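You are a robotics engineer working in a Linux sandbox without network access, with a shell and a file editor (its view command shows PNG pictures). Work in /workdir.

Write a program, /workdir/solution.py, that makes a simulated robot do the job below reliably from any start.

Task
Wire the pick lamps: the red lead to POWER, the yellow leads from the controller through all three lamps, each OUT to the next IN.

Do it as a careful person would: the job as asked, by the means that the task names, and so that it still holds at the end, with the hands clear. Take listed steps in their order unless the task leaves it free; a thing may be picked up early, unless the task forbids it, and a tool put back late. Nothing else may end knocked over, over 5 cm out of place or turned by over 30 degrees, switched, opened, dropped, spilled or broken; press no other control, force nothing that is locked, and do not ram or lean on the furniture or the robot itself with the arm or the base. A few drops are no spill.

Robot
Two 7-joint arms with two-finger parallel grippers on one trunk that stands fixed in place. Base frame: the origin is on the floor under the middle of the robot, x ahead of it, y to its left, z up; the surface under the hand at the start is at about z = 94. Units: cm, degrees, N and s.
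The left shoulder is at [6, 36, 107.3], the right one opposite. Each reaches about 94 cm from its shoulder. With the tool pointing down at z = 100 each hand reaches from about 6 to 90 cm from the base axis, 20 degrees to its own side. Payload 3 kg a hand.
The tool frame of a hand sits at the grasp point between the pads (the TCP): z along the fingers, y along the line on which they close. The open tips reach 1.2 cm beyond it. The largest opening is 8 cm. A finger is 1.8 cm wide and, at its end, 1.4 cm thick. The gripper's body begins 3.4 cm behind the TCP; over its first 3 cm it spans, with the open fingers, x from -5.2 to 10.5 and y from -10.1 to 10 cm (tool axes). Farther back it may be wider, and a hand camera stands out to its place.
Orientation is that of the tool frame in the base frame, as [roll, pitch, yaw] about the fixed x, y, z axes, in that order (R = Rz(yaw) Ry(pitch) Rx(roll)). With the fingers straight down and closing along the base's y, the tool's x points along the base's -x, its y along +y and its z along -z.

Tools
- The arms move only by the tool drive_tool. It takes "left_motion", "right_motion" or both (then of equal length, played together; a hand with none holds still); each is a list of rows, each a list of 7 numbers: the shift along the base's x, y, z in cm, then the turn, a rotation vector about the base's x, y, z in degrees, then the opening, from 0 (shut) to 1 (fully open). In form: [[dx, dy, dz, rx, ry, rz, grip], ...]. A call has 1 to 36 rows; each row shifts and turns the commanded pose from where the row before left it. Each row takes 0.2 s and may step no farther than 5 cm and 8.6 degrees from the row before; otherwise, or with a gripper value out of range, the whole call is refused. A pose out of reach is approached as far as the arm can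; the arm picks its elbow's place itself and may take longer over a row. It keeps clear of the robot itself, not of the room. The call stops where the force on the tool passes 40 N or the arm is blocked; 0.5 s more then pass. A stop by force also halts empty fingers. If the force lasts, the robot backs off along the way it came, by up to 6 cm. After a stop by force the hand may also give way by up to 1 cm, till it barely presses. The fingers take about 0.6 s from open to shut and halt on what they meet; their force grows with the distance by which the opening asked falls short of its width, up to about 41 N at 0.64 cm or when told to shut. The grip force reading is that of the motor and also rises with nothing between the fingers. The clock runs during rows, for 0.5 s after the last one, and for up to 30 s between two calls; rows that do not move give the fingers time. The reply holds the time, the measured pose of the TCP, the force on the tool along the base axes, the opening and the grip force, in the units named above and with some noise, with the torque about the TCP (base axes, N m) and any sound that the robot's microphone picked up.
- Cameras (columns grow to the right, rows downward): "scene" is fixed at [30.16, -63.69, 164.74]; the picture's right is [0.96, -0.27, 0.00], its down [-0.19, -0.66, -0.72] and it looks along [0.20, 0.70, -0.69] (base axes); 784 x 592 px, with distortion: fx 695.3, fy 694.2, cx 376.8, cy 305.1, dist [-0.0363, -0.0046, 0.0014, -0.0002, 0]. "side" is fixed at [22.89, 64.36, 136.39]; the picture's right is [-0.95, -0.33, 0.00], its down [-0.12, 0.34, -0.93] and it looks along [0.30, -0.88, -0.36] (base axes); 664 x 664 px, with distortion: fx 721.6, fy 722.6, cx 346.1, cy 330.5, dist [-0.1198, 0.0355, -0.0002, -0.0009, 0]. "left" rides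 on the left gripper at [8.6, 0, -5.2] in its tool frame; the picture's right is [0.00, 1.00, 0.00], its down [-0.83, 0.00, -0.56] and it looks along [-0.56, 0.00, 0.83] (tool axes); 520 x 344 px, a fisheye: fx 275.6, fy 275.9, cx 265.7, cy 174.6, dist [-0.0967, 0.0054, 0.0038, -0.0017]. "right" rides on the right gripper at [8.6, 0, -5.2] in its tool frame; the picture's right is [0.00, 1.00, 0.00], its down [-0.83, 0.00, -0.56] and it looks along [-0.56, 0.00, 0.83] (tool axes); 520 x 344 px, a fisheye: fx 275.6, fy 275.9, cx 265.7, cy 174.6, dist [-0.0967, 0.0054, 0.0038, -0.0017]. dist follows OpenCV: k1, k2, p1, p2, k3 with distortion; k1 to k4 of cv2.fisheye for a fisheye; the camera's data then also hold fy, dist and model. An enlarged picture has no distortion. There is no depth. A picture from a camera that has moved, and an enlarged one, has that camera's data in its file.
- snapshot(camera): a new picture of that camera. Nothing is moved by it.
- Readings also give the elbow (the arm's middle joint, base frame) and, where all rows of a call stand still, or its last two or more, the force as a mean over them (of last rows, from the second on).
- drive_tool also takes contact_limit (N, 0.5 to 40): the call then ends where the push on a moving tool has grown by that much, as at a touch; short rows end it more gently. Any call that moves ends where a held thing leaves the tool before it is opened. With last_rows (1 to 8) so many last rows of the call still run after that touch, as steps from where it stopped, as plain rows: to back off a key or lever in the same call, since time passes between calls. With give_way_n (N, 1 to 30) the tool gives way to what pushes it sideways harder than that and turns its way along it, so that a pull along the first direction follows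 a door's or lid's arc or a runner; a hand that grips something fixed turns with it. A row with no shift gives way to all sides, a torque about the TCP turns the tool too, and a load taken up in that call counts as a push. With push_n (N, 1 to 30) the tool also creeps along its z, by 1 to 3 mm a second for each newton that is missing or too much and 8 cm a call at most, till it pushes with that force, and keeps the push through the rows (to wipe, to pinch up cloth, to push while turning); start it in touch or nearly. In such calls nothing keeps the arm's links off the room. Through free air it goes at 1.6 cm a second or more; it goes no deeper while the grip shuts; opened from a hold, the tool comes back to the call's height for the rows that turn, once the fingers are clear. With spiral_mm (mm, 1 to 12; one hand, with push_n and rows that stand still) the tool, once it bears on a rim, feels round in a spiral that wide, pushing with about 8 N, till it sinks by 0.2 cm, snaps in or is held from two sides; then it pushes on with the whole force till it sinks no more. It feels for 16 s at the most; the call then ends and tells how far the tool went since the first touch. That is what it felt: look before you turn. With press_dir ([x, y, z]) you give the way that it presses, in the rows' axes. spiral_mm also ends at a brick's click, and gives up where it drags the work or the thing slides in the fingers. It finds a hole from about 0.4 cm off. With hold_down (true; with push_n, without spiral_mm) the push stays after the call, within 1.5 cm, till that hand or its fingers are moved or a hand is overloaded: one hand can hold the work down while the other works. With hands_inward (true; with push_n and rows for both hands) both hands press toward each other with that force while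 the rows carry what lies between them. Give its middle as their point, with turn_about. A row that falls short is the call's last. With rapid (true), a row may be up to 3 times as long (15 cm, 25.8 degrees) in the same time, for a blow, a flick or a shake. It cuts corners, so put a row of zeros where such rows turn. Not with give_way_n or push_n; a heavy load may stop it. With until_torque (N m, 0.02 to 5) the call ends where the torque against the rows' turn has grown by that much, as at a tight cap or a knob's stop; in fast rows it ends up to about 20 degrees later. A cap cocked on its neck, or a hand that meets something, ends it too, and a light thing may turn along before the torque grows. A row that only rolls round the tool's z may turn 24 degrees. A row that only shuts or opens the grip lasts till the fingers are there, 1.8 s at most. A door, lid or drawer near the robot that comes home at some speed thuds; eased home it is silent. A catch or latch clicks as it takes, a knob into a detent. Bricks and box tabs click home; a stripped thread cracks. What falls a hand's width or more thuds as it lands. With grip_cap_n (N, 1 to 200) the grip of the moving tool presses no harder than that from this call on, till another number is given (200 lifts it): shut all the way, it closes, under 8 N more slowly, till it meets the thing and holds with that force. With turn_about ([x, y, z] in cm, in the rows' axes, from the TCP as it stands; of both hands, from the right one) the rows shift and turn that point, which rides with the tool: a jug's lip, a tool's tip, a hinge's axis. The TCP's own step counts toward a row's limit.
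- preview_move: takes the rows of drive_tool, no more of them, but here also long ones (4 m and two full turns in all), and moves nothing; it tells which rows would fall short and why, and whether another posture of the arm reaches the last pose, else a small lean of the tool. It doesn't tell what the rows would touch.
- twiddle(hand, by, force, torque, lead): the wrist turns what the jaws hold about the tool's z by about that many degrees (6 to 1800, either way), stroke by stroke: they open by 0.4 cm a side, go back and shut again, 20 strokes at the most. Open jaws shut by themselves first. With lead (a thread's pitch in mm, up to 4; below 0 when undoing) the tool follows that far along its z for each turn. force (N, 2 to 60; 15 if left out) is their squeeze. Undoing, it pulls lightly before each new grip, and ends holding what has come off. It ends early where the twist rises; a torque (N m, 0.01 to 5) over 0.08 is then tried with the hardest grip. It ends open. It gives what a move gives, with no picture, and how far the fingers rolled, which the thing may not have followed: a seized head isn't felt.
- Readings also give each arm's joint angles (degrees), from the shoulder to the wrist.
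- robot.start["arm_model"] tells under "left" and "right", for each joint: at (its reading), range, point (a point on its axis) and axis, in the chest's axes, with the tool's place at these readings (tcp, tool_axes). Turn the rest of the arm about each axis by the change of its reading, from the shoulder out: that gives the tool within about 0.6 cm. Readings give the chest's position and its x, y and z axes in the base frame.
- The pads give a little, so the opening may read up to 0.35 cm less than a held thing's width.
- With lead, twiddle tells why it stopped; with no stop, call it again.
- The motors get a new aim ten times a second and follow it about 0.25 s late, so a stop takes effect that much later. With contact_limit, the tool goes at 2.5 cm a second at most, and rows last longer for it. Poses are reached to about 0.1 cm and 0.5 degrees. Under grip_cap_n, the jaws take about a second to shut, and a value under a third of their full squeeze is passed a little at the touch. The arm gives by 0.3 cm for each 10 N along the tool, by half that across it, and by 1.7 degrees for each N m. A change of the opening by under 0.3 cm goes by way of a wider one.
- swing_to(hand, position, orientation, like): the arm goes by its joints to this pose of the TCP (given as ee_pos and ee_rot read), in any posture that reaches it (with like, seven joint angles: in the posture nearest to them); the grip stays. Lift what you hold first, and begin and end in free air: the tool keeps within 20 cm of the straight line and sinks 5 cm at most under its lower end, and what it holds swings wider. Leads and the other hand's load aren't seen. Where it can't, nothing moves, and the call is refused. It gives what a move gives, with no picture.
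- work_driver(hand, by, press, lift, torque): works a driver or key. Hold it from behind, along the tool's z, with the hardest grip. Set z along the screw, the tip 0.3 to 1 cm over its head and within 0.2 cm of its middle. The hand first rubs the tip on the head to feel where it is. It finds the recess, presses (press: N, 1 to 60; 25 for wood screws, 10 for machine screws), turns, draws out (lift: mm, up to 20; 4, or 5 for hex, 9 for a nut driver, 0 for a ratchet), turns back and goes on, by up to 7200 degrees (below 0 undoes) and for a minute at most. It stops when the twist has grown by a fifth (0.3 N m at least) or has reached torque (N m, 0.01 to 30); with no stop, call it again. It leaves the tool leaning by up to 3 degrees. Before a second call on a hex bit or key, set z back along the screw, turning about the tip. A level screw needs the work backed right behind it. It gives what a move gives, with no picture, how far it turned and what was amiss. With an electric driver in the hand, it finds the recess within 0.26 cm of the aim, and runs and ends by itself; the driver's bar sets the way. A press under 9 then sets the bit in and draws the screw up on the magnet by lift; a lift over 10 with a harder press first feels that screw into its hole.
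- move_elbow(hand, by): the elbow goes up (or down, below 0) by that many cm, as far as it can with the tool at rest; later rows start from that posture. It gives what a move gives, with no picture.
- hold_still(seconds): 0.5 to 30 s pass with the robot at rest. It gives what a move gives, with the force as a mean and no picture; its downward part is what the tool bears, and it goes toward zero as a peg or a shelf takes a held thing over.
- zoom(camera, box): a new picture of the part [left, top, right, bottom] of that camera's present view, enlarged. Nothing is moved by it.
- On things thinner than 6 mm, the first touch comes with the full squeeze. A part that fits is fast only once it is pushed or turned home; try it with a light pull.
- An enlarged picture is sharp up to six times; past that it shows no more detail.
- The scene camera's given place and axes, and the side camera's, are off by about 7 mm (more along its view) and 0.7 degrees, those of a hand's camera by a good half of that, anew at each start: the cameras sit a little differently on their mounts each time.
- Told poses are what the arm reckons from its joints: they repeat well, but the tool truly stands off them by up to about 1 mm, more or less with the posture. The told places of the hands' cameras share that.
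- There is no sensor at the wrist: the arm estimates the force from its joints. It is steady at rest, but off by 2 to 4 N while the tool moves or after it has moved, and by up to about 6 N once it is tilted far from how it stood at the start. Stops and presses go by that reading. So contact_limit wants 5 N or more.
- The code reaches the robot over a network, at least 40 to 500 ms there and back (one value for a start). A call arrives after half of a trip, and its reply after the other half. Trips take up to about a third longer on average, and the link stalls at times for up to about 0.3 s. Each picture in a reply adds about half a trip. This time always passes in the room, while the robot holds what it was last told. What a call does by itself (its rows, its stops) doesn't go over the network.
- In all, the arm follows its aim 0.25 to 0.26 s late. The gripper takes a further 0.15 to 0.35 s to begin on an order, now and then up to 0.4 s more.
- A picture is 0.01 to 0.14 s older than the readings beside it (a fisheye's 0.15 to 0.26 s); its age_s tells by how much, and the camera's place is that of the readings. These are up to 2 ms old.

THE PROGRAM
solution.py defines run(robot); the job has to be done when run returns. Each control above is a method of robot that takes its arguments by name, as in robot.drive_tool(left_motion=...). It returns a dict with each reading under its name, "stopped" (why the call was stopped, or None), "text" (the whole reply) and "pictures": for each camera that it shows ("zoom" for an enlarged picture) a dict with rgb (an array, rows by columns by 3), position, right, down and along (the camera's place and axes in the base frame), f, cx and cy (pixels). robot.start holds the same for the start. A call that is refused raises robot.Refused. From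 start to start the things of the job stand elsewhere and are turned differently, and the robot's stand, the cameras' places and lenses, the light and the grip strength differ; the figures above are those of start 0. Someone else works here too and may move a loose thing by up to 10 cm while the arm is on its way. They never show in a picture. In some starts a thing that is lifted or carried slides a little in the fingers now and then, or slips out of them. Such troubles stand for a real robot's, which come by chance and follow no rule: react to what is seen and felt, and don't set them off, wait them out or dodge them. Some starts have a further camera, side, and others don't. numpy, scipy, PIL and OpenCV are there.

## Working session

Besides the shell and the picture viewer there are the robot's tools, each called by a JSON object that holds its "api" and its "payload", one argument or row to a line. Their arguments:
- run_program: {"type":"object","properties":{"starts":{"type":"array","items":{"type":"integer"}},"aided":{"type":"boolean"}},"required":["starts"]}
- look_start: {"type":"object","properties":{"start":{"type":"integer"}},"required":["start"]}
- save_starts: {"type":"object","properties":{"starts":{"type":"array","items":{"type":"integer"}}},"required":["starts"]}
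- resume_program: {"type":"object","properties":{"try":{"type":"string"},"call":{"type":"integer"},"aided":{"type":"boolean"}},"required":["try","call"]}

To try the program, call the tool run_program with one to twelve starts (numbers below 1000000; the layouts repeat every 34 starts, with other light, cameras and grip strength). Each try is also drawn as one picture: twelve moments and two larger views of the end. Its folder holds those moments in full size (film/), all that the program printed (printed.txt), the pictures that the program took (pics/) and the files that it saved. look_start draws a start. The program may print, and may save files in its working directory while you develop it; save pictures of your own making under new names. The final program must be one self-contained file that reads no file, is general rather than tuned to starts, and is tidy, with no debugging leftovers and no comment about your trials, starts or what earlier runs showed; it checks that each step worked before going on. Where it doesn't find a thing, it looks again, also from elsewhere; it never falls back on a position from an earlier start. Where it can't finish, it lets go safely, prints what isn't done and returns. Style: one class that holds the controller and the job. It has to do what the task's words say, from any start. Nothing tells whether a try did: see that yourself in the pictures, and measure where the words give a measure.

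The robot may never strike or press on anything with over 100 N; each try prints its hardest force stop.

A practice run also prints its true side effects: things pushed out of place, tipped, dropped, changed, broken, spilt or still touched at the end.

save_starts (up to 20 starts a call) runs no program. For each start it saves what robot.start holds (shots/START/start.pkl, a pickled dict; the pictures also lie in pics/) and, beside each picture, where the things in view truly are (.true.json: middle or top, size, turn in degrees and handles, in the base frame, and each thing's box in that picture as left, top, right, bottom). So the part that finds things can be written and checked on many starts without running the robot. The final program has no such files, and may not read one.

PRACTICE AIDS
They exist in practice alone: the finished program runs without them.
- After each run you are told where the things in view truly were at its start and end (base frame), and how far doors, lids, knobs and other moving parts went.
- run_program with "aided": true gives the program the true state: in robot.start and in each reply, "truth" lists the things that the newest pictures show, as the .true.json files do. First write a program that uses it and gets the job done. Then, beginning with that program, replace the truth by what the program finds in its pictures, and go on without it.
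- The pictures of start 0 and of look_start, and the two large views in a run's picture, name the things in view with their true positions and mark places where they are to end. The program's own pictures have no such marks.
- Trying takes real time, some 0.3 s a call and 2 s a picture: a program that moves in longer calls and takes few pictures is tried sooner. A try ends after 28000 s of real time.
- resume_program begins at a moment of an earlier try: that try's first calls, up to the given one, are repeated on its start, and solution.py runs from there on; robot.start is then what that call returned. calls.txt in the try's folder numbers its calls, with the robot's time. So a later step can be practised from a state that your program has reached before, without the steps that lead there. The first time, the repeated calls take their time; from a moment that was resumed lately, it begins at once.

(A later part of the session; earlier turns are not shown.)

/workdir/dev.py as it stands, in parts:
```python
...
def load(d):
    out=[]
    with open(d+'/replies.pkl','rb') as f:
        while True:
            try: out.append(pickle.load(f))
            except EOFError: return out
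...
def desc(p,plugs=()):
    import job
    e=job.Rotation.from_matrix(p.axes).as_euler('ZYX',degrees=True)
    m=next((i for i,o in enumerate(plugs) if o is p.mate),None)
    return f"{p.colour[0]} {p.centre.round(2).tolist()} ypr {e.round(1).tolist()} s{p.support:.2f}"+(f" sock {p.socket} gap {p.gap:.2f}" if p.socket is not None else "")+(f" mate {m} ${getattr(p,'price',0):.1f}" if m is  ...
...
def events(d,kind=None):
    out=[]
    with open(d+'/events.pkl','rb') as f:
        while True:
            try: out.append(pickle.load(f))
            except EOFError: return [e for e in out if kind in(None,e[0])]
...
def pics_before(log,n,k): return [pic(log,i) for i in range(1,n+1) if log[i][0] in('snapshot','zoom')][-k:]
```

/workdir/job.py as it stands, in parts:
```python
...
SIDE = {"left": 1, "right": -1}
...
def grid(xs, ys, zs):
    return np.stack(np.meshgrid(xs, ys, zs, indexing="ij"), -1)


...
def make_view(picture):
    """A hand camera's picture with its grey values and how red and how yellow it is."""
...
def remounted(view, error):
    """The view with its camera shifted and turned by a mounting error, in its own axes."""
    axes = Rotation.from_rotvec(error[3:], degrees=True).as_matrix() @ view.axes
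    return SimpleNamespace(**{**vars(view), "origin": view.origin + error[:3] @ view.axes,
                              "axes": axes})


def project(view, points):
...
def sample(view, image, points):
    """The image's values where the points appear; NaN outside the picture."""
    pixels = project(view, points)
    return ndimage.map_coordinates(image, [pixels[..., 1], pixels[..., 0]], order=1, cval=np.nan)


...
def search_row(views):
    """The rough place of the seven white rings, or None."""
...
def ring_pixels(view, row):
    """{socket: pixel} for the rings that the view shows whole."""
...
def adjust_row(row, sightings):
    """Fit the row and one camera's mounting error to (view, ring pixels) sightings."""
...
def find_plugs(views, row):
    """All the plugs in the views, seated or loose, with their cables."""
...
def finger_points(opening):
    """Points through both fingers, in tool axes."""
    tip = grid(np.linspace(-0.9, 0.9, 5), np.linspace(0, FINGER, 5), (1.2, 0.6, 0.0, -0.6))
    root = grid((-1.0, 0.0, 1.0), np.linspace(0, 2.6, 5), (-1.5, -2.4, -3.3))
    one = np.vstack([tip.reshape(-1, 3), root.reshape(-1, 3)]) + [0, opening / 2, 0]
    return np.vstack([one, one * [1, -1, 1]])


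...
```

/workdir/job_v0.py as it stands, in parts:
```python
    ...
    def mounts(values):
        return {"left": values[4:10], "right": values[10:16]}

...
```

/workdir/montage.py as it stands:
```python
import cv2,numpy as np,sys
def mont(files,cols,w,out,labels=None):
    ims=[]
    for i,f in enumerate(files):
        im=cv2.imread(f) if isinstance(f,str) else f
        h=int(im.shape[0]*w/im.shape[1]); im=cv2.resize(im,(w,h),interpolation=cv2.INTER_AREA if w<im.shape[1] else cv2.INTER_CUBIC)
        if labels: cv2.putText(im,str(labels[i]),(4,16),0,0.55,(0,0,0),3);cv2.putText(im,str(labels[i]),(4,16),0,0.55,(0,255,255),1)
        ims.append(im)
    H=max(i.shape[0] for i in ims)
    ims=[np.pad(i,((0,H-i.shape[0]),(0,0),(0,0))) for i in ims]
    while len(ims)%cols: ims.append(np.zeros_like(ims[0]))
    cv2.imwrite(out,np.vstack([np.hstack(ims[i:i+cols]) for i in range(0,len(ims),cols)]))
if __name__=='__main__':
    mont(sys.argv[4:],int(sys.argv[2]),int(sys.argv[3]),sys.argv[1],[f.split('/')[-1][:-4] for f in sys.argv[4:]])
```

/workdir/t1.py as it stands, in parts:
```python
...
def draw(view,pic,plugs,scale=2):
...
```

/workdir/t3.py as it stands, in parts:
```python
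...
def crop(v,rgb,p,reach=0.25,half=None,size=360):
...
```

```bash
cd /workdir && cat > t10.py <<'EOF'
"""re-run find_plugs on recorded surveys: t10.py dir[,dir] [call numbers]"""
from t2 import *
from t3 import crop
def recorded(d):
    log=dev.load(d)
    for name,n,res,args,mount,row in dev.events(d,'find_plugs'):
        pics=dev.pics_before(log,n,2)
        yield n,res,[remounted(make_view(p),mount) for p in pics],pics,row
if __name__=='__main__':
  ims=[];lab=[]
  for d in sys.argv[1].split(','):
    for n,res,views,pics,row in recorded(d):
        if len(sys.argv)>2 and str(n) not in sys.argv[2:]: continue
        t=time.time(); P=find_plugs(views,row)
        print(d,n,'t %.1f'%(time.time()-t),len(res),'->',len(P),' '.join(f"{p.socket}:{p.gap:.2f}/{p.support:.2f}" for p in P if p.socket is not None),'| loose',' '.join(f"{p.colour[0]}({p.centre[0]:.1f},{p.centre[1]:.1f},{p.centre[2]:.1f})/{p.support:.2f}" for p in P if p.socket is None))
        if os.environ.get('V'):
            for i,p in enumerate(P): print('   ',i,desc(p,P))
        if os.environ.get('C'):
            for k in os.environ['C'].split(','): ims+=[crop(v,q['rgb'],P[int(k)]) for v,q in zip(views,pics)]
        else: ims+=[draw(v,pp['rgb'],P)[40:600] for v,pp in zip(views,pics)]
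  if os.environ.get('C'): mont(ims[:12],4,360,'v/t2.png',None)
  else: mont(ims[:6],2,800,'v/t2.png',None)
EOF
python t10.py runs/012_start0,runs/012_start1; C=1,2 python t10.py runs/012_start1 69
```

```text
runs/012_start0 17 t 2.0 5 -> 5  | loose r(58.0,10.8,94.8)/0.85 y(55.3,-2.6,94.8)/0.86 y(52.6,-17.2,94.8)/0.81 y(55.9,5.4,94.8)/0.78 y(53.6,-9.2,94.8)/0.75
runs/012_start0 36 t 1.9 5 -> 5 0:0.06/0.81 | loose y(55.4,5.4,94.8)/0.82 y(55.2,-2.6,94.8)/0.82 y(52.6,-17.2,94.8)/0.82 y(53.6,-9.3,94.8)/0.73
runs/012_start0 40 t 2.5 6 -> 6 0:0.13/0.86 | loose y(55.3,-2.6,94.8)/0.84 y(52.6,-17.2,94.8)/0.81 y(53.6,-9.3,94.8)/0.80 y(53.4,-23.2,94.8)/0.78 y(55.4,5.5,94.8)/0.67
runs/012_start0 59 t 2.5 6 -> 6 0:0.10/0.88 1:0.06/0.84 | loose y(52.6,-17.2,94.8)/0.81 y(53.6,-9.3,94.8)/0.81 y(53.4,-23.3,94.8)/0.80 y(57.7,-4.4,94.8)/0.74
runs/012_start0 78 t 2.5 6 -> 6 0:0.10/0.87 1:-0.00/0.85 2:0.01/0.87 | loose y(53.6,-9.3,94.8)/0.82 y(53.4,-23.3,94.8)/0.81 y(52.6,-17.2,94.8)/0.80
runs/012_start0 93 t 3.5 10 -> 10 0:-0.01/0.77 1:0.01/0.87 2:-0.03/0.72 | loose r(64.1,12.0,95.6)/0.48 y(53.7,-9.3,94.8)/0.88 y(52.7,-17.2,94.8)/0.78 y(50.5,-30.7,94.8)/0.74 y(53.5,-23.3,94.8)/0.68 y(64.1,5.2,95.8)/0.58 y(63.8,-2.2,96.2)/0.52
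runs/012_start0 112 t 3.0 8 -> 8 0:0.03/0.91 1:-0.03/0.73 2:0.01/0.87 3:0.04/0.80 | loose r(64.0,12.0,95.8)/0.62 y(55.1,-19.1,94.8)/0.85 y(53.5,-23.3,94.8)/0.79 y(50.5,-30.7,94.8)/0.75
runs/012_start0 135 t 2.9 8 -> 8 0:0.03/0.88 1:0.02/0.74 2:0.01/0.87 3:0.06/0.72 4:-0.01/0.86 | loose r(64.1,12.0,95.8)/0.58 y(50.6,-30.7,94.8)/0.74 y(53.5,-23.3,94.8)/0.73
runs/012_start0 139 t 3.3 9 -> 9 0:0.14/0.86 1:0.01/0.88 2:0.02/0.88 3:0.01/0.72 4:0.05/0.89 | loose y(53.5,-23.3,94.8)/0.91 y(50.5,-30.7,94.8)/0.78 y(64.1,6.0,95.8)/0.59 y(64.1,-1.3,95.7)/0.59
runs/012_start0 158 t 3.3 9 -> 9 0:0.05/0.89 1:-0.00/0.87 2:-0.02/0.89 3:0.03/0.75 4:0.03/0.88 5:0.07/0.69 | loose y(52.8,-33.1,94.8)/0.91 y(64.1,6.0,95.8)/0.60 y(64.1,-1.3,95.7)/0.57
runs/012_start0 177 t 3.2 9 -> 9 0:0.10/0.89 1:-0.03/0.89 2:0.00/0.89 3:0.03/0.72 4:0.05/0.87 5:0.02/0.69 6:0.01/0.85 | loose y(64.1,6.0,95.7)/0.59 y(64.1,-1.3,95.7)/0.58
runs/012_start1 17 t 2.5 6 -> 6  | loose r(56.5,16.0,94.8)/0.78 y(52.6,-11.3,94.8)/0.90 y(50.3,-3.6,94.8)/0.85 y(56.7,4.7,94.8)/0.71 y(56.8,12.8,94.8)/0.70 y(57.7,-16.2,96.6)/0.52
runs/012_start1 27 t 2.0 5 -> 5  | loose r(56.5,16.0,94.8)/0.81 y(50.3,-3.5,94.8)/0.94 y(56.9,12.8,94.8)/0.83 y(56.7,4.8,94.8)/0.82 y(52.6,-11.2,94.8)/0.82
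runs/012_start1 46 t 2.0 5 -> 5 0:0.09/0.86 | loose y(50.3,-3.5,94.8)/0.96 y(52.6,-11.3,94.8)/0.88 y(56.9,12.7,94.8)/0.80 y(56.7,4.7,94.8)/0.76
runs/012_start1 50 t 2.8 7 -> 7 0:0.17/0.84 | loose y(50.3,-3.7,94.8)/0.92 y(52.6,-11.3,94.9)/0.85 y(58.8,-17.8,94.9)/0.81 y(56.8,12.6,94.8)/0.81 y(56.6,4.8,94.9)/0.69 y(57.3,-25.6,94.9)/0.64
runs/012_start1 69 t 2.8 8 -> 8 0:0.08/0.87 1:0.80/0.68 | loose r(63.9,16.3,95.8)/0.57 y(50.3,-3.7,94.8)/0.99 y(52.7,-11.3,94.8)/0.87 y(60.0,2.4,94.8)/0.73 y(58.8,-17.8,94.8)/0.70 y(57.3,-25.7,94.8)/0.70
runs/012_start1 86 t 2.5 6 -> 6 0:0.09/0.89 1:0.03/0.82 | loose y(52.6,-11.2,94.8)/0.96 y(50.3,-3.6,94.8)/0.78 y(58.8,-17.7,94.8)/0.76 y(55.6,2.4,94.8)/0.70
runs/012_start1 105 t 2.6 6 -> 6 0:0.05/0.88 1:0.04/0.84 2:0.05/0.87 | loose y(52.6,-11.2,94.8)/0.90 y(50.3,-3.5,94.8)/0.84 y(58.7,-17.6,94.9)/0.76
runs/012_start1 120 t 3.6 10 -> 10 0:-0.06/0.88 1:-0.09/0.88 2:-0.08/0.88 | loose r(64.0,17.2,95.8)/0.60 y(52.9,-11.4,94.8)/0.83 y(57.5,-25.6,94.8)/0.65 y(59.5,-17.9,94.8)/0.64 y(50.4,-3.7,94.8)/0.62 y(64.1,10.5,95.8)/0.58 y(64.1,3.0,95.8)/0.54
runs/012_start1 139 t 3.0 8 -> 8 0:-0.04/0.89 1:-0.05/0.88 2:-0.03/0.88 | loose r(63.8,16.9,96.0)/0.60 y(55.1,-3.6,94.8)/0.81 y(55.3,-13.0,94.8)/0.78 y(57.5,-25.7,94.8)/0.74 y(58.9,-17.8,94.8)/0.72
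runs/012_start1 158 t 3.0 8 -> 8 0:-0.03/0.89 1:-0.03/0.88 2:-0.00/0.90 3:0.01/0.79 | loose r(63.8,16.9,95.9)/0.56 y(57.5,-25.6,94.8)/0.80 y(58.9,-17.8,94.8)/0.71 y(56.2,-13.5,94.8)/0.70
runs/012_start1 177 t 2.8 8 -> 8 0:-0.02/0.89 1:-0.05/0.90 2:-0.03/0.89 3:-0.02/0.81 4:-0.04/0.84 | loose r(63.8,16.9,95.9)/0.55 y(57.5,-25.7,94.8)/0.81 y(58.9,-17.8,94.8)/0.70
runs/012_start1 181 t 4.1 10 -> 10 0:0.07/0.82 1:-0.06/0.88 2:-0.06/0.88 3:-0.04/0.87 4:-0.01/0.87 | loose y(58.9,-17.8,94.8)/0.86 y(57.5,-25.6,94.8)/0.69 y(64.1,-2.9,95.7)/0.58 y(64.1,3.9,95.8)/0.56 y(64.1,-10.3,95.8)/0.54
runs/012_start1 186 t 3.5 9 -> 9 0:-0.00/0.90 1:-0.02/0.89 2:-0.02/0.89 3:-0.01/0.88 4:0.02/0.88 | loose y(57.5,-25.7,94.8)/0.80 y(58.9,-17.8,94.8)/0.71 y(63.9,11.0,95.9)/0.56 y(63.8,3.5,96.1)/0.51
runs/012_start1 192 t 4.2 10 -> 10 0:0.09/0.83 1:-0.08/0.88 2:-0.03/0.86 3:-0.04/0.78 4:-0.00/0.87 | loose y(58.8,-17.8,94.9)/0.86 y(57.4,-25.7,94.9)/0.84 y(64.3,-10.0,95.7)/0.57 y(64.2,4.1,95.7)/0.56 y(64.2,-2.7,95.6)/0.48
runs/012_start1 211 t 4.7 11 -> 11 0:0.09/0.83 1:-0.07/0.89 2:-0.03/0.88 3:-0.00/0.87 4:0.01/0.79 5:0.07/0.90 | loose y(57.5,-25.7,94.9)/0.83 y(64.2,-2.7,95.7)/0.59 y(64.2,4.1,95.7)/0.58 y(64.3,-16.7,95.6)/0.54 y(64.3,-9.9,95.6)/0.50
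runs/012_start1 230 t 4.7 11 -> 11 0:-0.13/0.86 1:-0.06/0.88 2:-0.05/0.86 3:-0.00/0.86 4:0.04/0.80 5:0.06/0.90 6:0.22/0.74 | loose y(64.3,-9.9,95.5)/0.59 y(64.3,-2.6,95.6)/0.59 y(64.2,4.1,95.7)/0.57 y(64.3,-16.7,95.6)/0.55
runs/012_start1 69 t 2.8 8 -> 8 0:0.08/0.87 1:0.80/0.68 | loose r(63.9,16.3,95.8)/0.57 y(50.3,-3.7,94.8)/0.99 y(52.7,-11.3,94.8)/0.87 y(60.0,2.4,94.8)/0.73 y(58.8,-17.8,94.8)/0.70 y(57.3,-25.7,94.8)/0.70
```

View /workdir/v/t2.png

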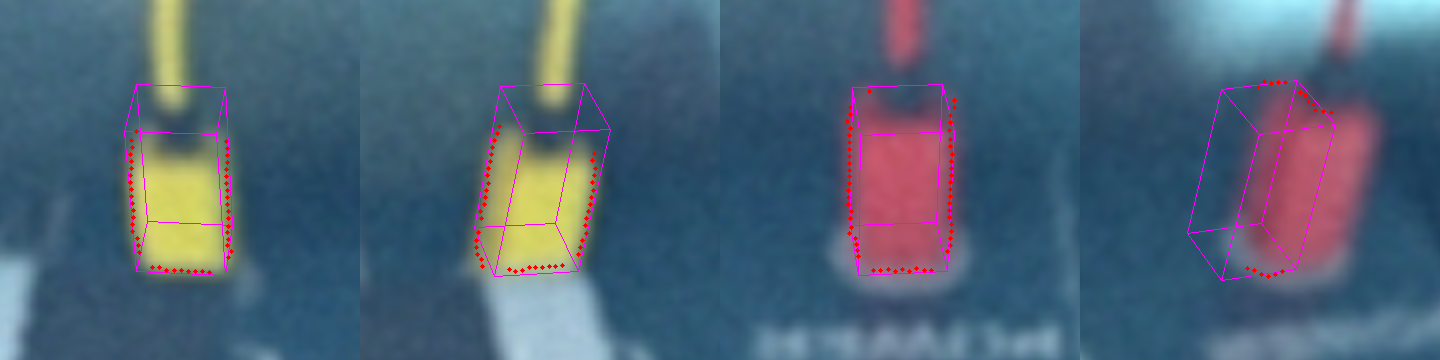

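```bash
cd /workdir && cat > t11.py <<'EOF'
from t2 import *
log=dev.load('runs/012_start1'); ims=[]
for n in (15,25,67,71):
    pic=dev.pic(log,n); v=make_view(pic); r=log[n-1][2]
    pos=np.array(r['left_ee_pos']); ax=Rotation.from_euler('xyz',r['left_ee_rot'],degrees=True).as_matrix()
    v=remounted(v,np.array([-0.25,0.35,0.45,-0.34,-0.29,0.09]))
    im=cv2.resize(np.ascontiguousarray(pic['rgb'][...,::-1]),None,fx=2,fy=2,interpolation=cv2.INTER_CUBIC)
    for q in project(v,pos+finger_points(r['left_opening'])@ax.T): cv2.circle(im,tuple(np.round(q*2+.5).astype(int).tolist()),2,(0,0,255),-1)
    ims.append(im)
mont(ims,2,800,'v/t2.png',None)
EOF
python t11.py
```

```text
(no output)
```

View /workdir/v/t2.png

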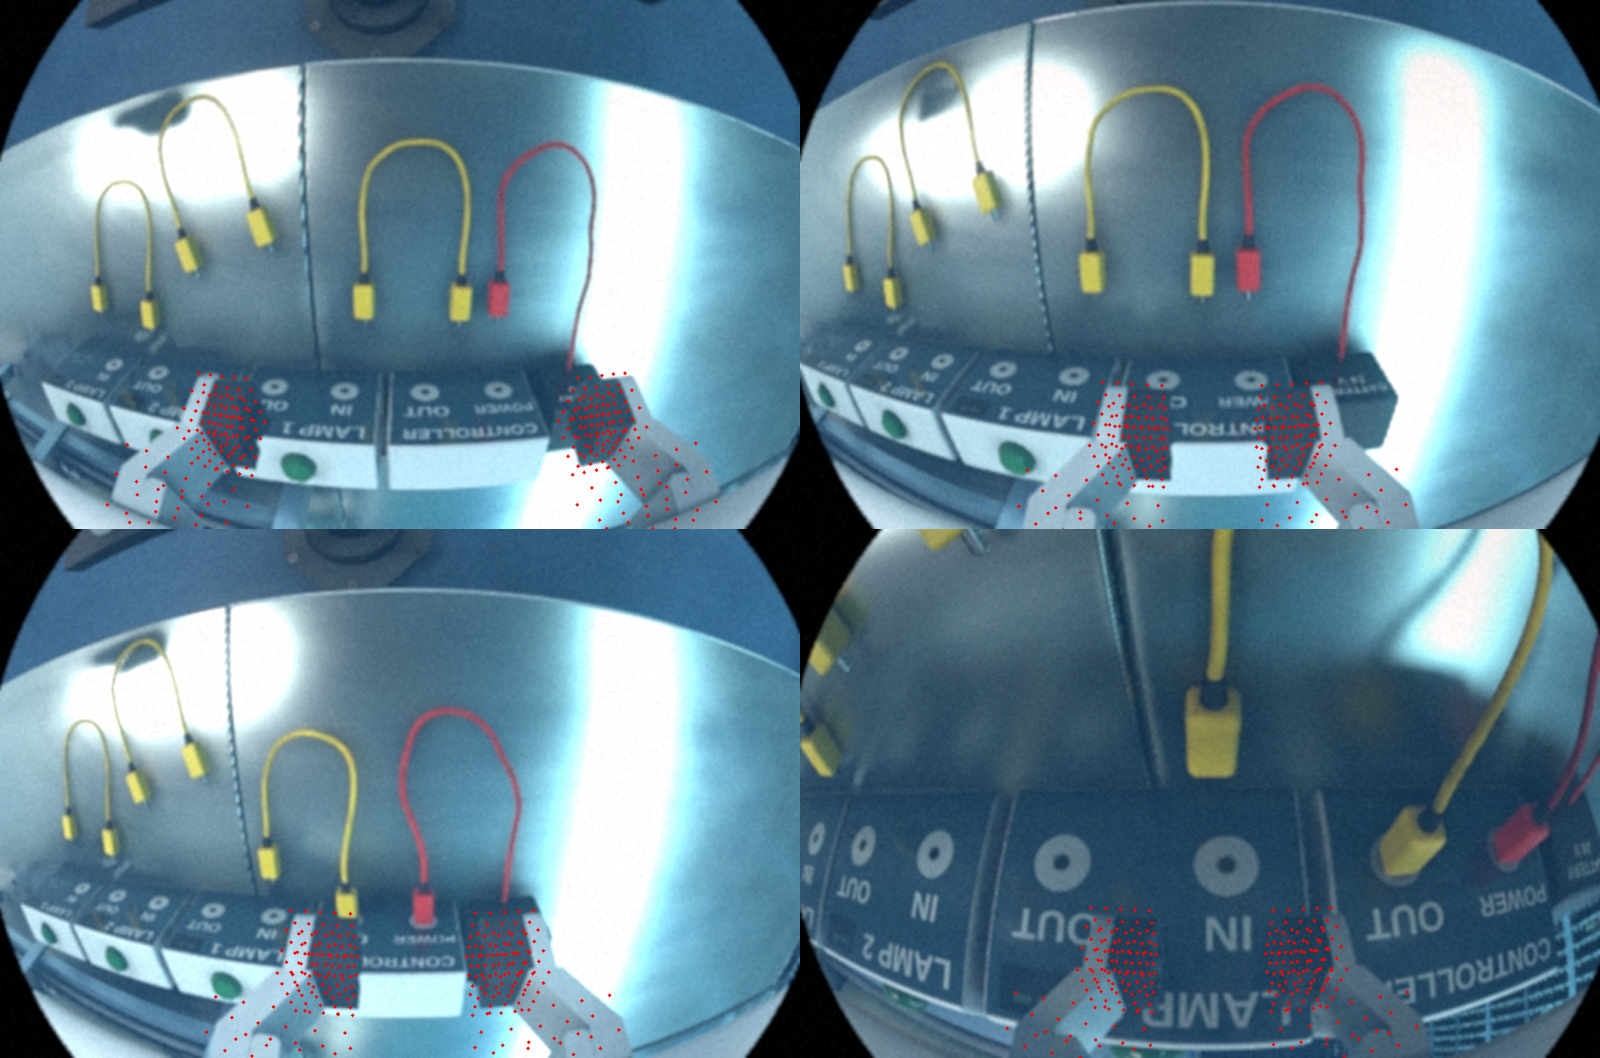

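```bash
cd /workdir && cat > t12.py <<'EOF'
"""finger symmetry as a calibration constraint"""
from t2 import *
def calib_data(d):
    log=dev.load(d); out={}
    row=search_row([make_view(log[0][2]['pictures'][h]) for h in SIDE])
    for n,(name,kw,r) in enumerate(log):
        if name=='snapshot':
            h=kw['camera']; q=log[n-1][2]
            if len(out.setdefault(h,[]))<4:
                out[h].append((make_view(r['pictures'][h]),np.array(q[h+'_ee_pos']),Rotation.from_euler('xyz',q[h+'_ee_rot'],degrees=True).as_matrix(),q[h+'_opening'],r['pictures'][h]))
    return row,out
if __name__=='__main__':
  for d in sys.argv[1:]:
    row,data=calib_data(d)
    for h,L in data.items():
        S=[(v,ring_pixels(v,row)) for v,*_ in L]; S=[s for s in S if s[1]]
        r,m,e=adjust_row(row,S)
        ys=np.arange(-7.5,7.501,0.02); pts=grid([0.9],ys,np.arange(-1.6,1.3,0.05))[0]
        E=[]
        for v,pos,ax,op,pic in L:
            # camera pose in the tool frame is fixed
            g=sample(remounted(v,m),np.log(v.grey+20),pos+pts@ax.T)
            E.append(ndimage.gaussian_gradient_magnitude(g,(2,0.8)))
        E=np.nan_to_num(np.min(E,0)); c=len(ys)//2; k=np.arange(int((op/2-0.1)/.02),int((op/2+2.2)/.02))
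        sc=[np.corrcoef(E[c+s+k].ravel(),E[c+s-k].ravel())[0,1] for s in range(-30,31)]
        print(d[5:],h,r.sockets[0].round(2),round(r.yaw,2),m.round(2),'sym %.2f corr %.2f'%((np.argmax(sc)-30)*.02,max(sc)))
EOF
python t12.py runs/012_start0 runs/012_start1 runs/011_start{2,8,11,14,19,22}; grep HELD runs/012_start0/log.txt | sed 's/.*vs/vs/' | tr '\n' ' '; echo; grep HELD runs/012_start1/log.txt | sed 's/.*vs/vs/' | tr '\n' ' '
```

```text
012_start0 left [64.35 11.09 97.6 ] -0.2 [-0.03  0.06  0.37  0.13 -0.35  0.36] sym -0.02 corr 0.65
012_start0 right [64.3 11.1 97.6] -0.04 [-0.29  0.27 -0.72 -0.17 -0.06  0.09] sym -0.06 corr 0.61
012_start1 left [64.2 16.3 97.6] -0.04 [-0.25  0.35  0.45 -0.34 -0.29  0.09] sym 0.14 corr 0.49
012_start1 right [64.14 16.21 97.6 ] 0.2 [-0.27 -0.27 -0.01  0.03 -0.14 -0.13] sym 0.02 corr 0.65
011_start2 right [59.26 21.36 97.6 ] 0.21 [ 0.22  0.26 -0.08  0.33 -0.06  0.2 ] sym 0.10 corr 0.64
011_start2 left [59.56 21.08 97.6 ] -0.11 [ 0.23  0.05  0.56  0.22  0.33 -0.06] sym -0.06 corr 0.51
011_start8 right [64.47 21.12 97.61] -0.2 [-0.12 -0.08  0.94  0.24  0.03 -0.16] sym 0.08 corr 0.72
011_start8 left [64.35 21.32 97.6 ] 0.08 [ 0.04 -0.17  0.63  0.57 -0.37 -0.07] sym 0.16 corr 0.69
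011_start11 right [69.19  6.22 97.6 ] 0.15 [ 0.21  0.18 -0.04  0.37  0.13  0.2 ] sym 0.00 corr 0.74
011_start11 left [69.38  6.25 97.6 ] 0.02 [-0.34 -0.13 -0.22 -0.25 -0.07  0.18] sym 0.10 corr 0.64
011_start14 right [59.34 11.14 97.6 ] -0.04 [ 0.01 -0.36  0.6   0.1  -0.16 -0.23] sym 0.00 corr 0.68
011_start14 left [59.11 11.15 97.6 ] 0.01 [-0.44  0.45  0.85  0.41  0.28 -0.05] sym 0.00 corr 0.69
011_start19 right [69.26 21.24 97.6 ] 0.05 [ 0.03  0.01 -0.63  0.15 -0.18  0.37] sym 0.06 corr 0.73
011_start19 left [69.35 21.29 97.6 ] 0.17 [-0.01  0.06  1.34  0.22  0.08  0.16] sym 0.06 corr 0.54
011_start22 right [59.32 21.25 97.6 ] -0.1 [ 0.07  0.06 -0.09  0.25  0.25  0.33] sym 0.08 corr 0.69
011_start22 left [59.11 21.4  97.59] 0.25 [ 0.55 -0.11  0.53  0.35  0.04  0.09] sym 0.14 corr 0.39
vs expected [0.14, 0.02, 0.04] vs expected [0.13, -0.01, -0.01] vs expected [0.18, 0.03, -0.01] vs expected [0.0, -0.04, -0.01] vs expected [0.04, -0.01, -0.0] vs expected [-0.01, -0.0, -0.04] vs expected [0.21, -0.05, -0.01] vs expected [-0.13, 0.01, -0.13] vs expected [-0.0, -0.04, -0.13] vs expected [0.09, 0.01, 0.24] vs expected [-0.02, -0.04, 0.0] vs expected [0.01, 0.04, -0.0] vs expected [0.2, -0.02, 0.05] vs expected [-0.06, -0.01, -0.01] vs expected [0.26, -0.08, 0.03] vs expected [0.01, 0.05, -0.02] 
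vs expected [0.06, 0.2, -0.01] vs expected [-0.0, 0.03, 0.21] vs expected [0.18, 0.2, 0.03] vs expected [0.05, 0.0, -0.05] vs expected [0.48, 0.21, 0.05] vs expected [0.31, 0.22, -0.01] vs expected [-0.06, -0.02, 0.0] vs expected [0.01, 0.06, 0.09] vs expected [0.03, -0.05, 0.01] vs expected [-0.01, 0.03, 0.07] vs expected [0.01, -0.02, 0.06] vs expected [0.11, 0.04, 0.02] vs expected [0.05, -0.03, -0.16] vs expected [0.2, 0.03, -0.04] vs expected [0.07, 0.01, 0.02] vs expected [0.1, 0.05, -0.04] vs expected [-0.04, -0.0, 0.17] 
```

```bash
cd /workdir && cat > t13.py <<'EOF'
from t12 import *
ims=[]
for d in sys.argv[1:]:
    log=dev.load(d); mounts={}
    for name,n,res,args,mount,row in dev.events(d,'find_plugs'): mounts[log[n][1]['camera']]=mount
    for h,m in mounts.items():
        L=[]
        for n,(name,kw,r) in enumerate(log):
            if name=='snapshot' and kw['camera']==h and abs(log[n-1][2][h+'_opening']-2.83)<0.1:
                q=log[n-1][2]; L.append((make_view(r['pictures'][h]),np.array(q[h+'_ee_pos']),Rotation.from_euler('xyz',q[h+'_ee_rot'],degrees=True).as_matrix(),q[h+'_opening']))
        ys=np.arange(-5,5.001,0.02); pts=grid([0.9],ys,np.arange(-1.6,1.3,0.05))[0]
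        for i in range(0,min(len(L)-3,12),4):
          for mode in (0,1):
            G=[sample(remounted(v,m),np.log(v.grey+20),pos+pts@ax.T) for v,pos,ax,op in L[i:i+4]]
            if mode==0: E=np.nan_to_num(np.min([ndimage.gaussian_gradient_magnitude(g,(2,0.8)) for g in G],0))
            else: E=np.nan_to_num(np.median(G,0))
            c=len(ys)//2; k=np.arange(int((1.4-0.3)/.02),int((1.4+2.2)/.02))
            sc=[np.corrcoef(E[c+s+k].ravel(),E[c+s-k].ravel())[0,1] for s in range(-30,31)]
            print(d[5:],h,mode,'sym %.2f corr %.2f'%((np.argmax(sc)-30)*.02,max(sc)),end=' | ')
            if i==0: ims.append(cv2.cvtColor(cv2.resize(cv2.normalize(E.T,None,0,255,cv2.NORM_MINMAX).astype(np.uint8),(500,145)),cv2.COLOR_GRAY2BGR))
          print()
mont(ims,2,600,'v/t2.png',None)
EOF
python t13.py runs/012_start0 runs/012_start1
```

```text
012_start0 left 0 sym -0.04 corr 0.81 | 012_start0 left 1 sym -0.04 corr 0.94 | 
012_start0 left 0 sym -0.06 corr 0.68 | 012_start0 left 1 sym -0.06 corr 0.76 | 
012_start0 right 0 sym -0.06 corr 0.74 | 012_start0 right 1 sym -0.06 corr 0.88 | 
012_start0 right 0 sym -0.08 corr 0.59 | 012_start0 right 1 sym -0.08 corr 0.90 | 
012_start0 right 0 sym -0.08 corr 0.61 | 012_start0 right 1 sym -0.08 corr 0.81 | 
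012_start1 left 0 sym 0.14 corr 0.72 | 012_start1 left 1 sym 0.14 corr 0.82 | 
012_start1 left 0 sym 0.16 corr 0.77 | 012_start1 left 1 sym 0.16 corr 0.89 | 
012_start1 left 0 sym 0.14 corr 0.45 | 012_start1 left 1 sym 0.16 corr 0.88 | 
012_start1 right 0 sym 0.02 corr 0.61 | 012_start1 right 1 sym 0.00 corr 0.88 | 
012_start1 right 0 sym 0.00 corr 0.71 | 012_start1 right 1 sym 0.00 corr 0.86 | 
012_start1 right 0 sym 0.00 corr 0.82 | 012_start1 right 1 sym 0.00 corr 0.89 | 
```

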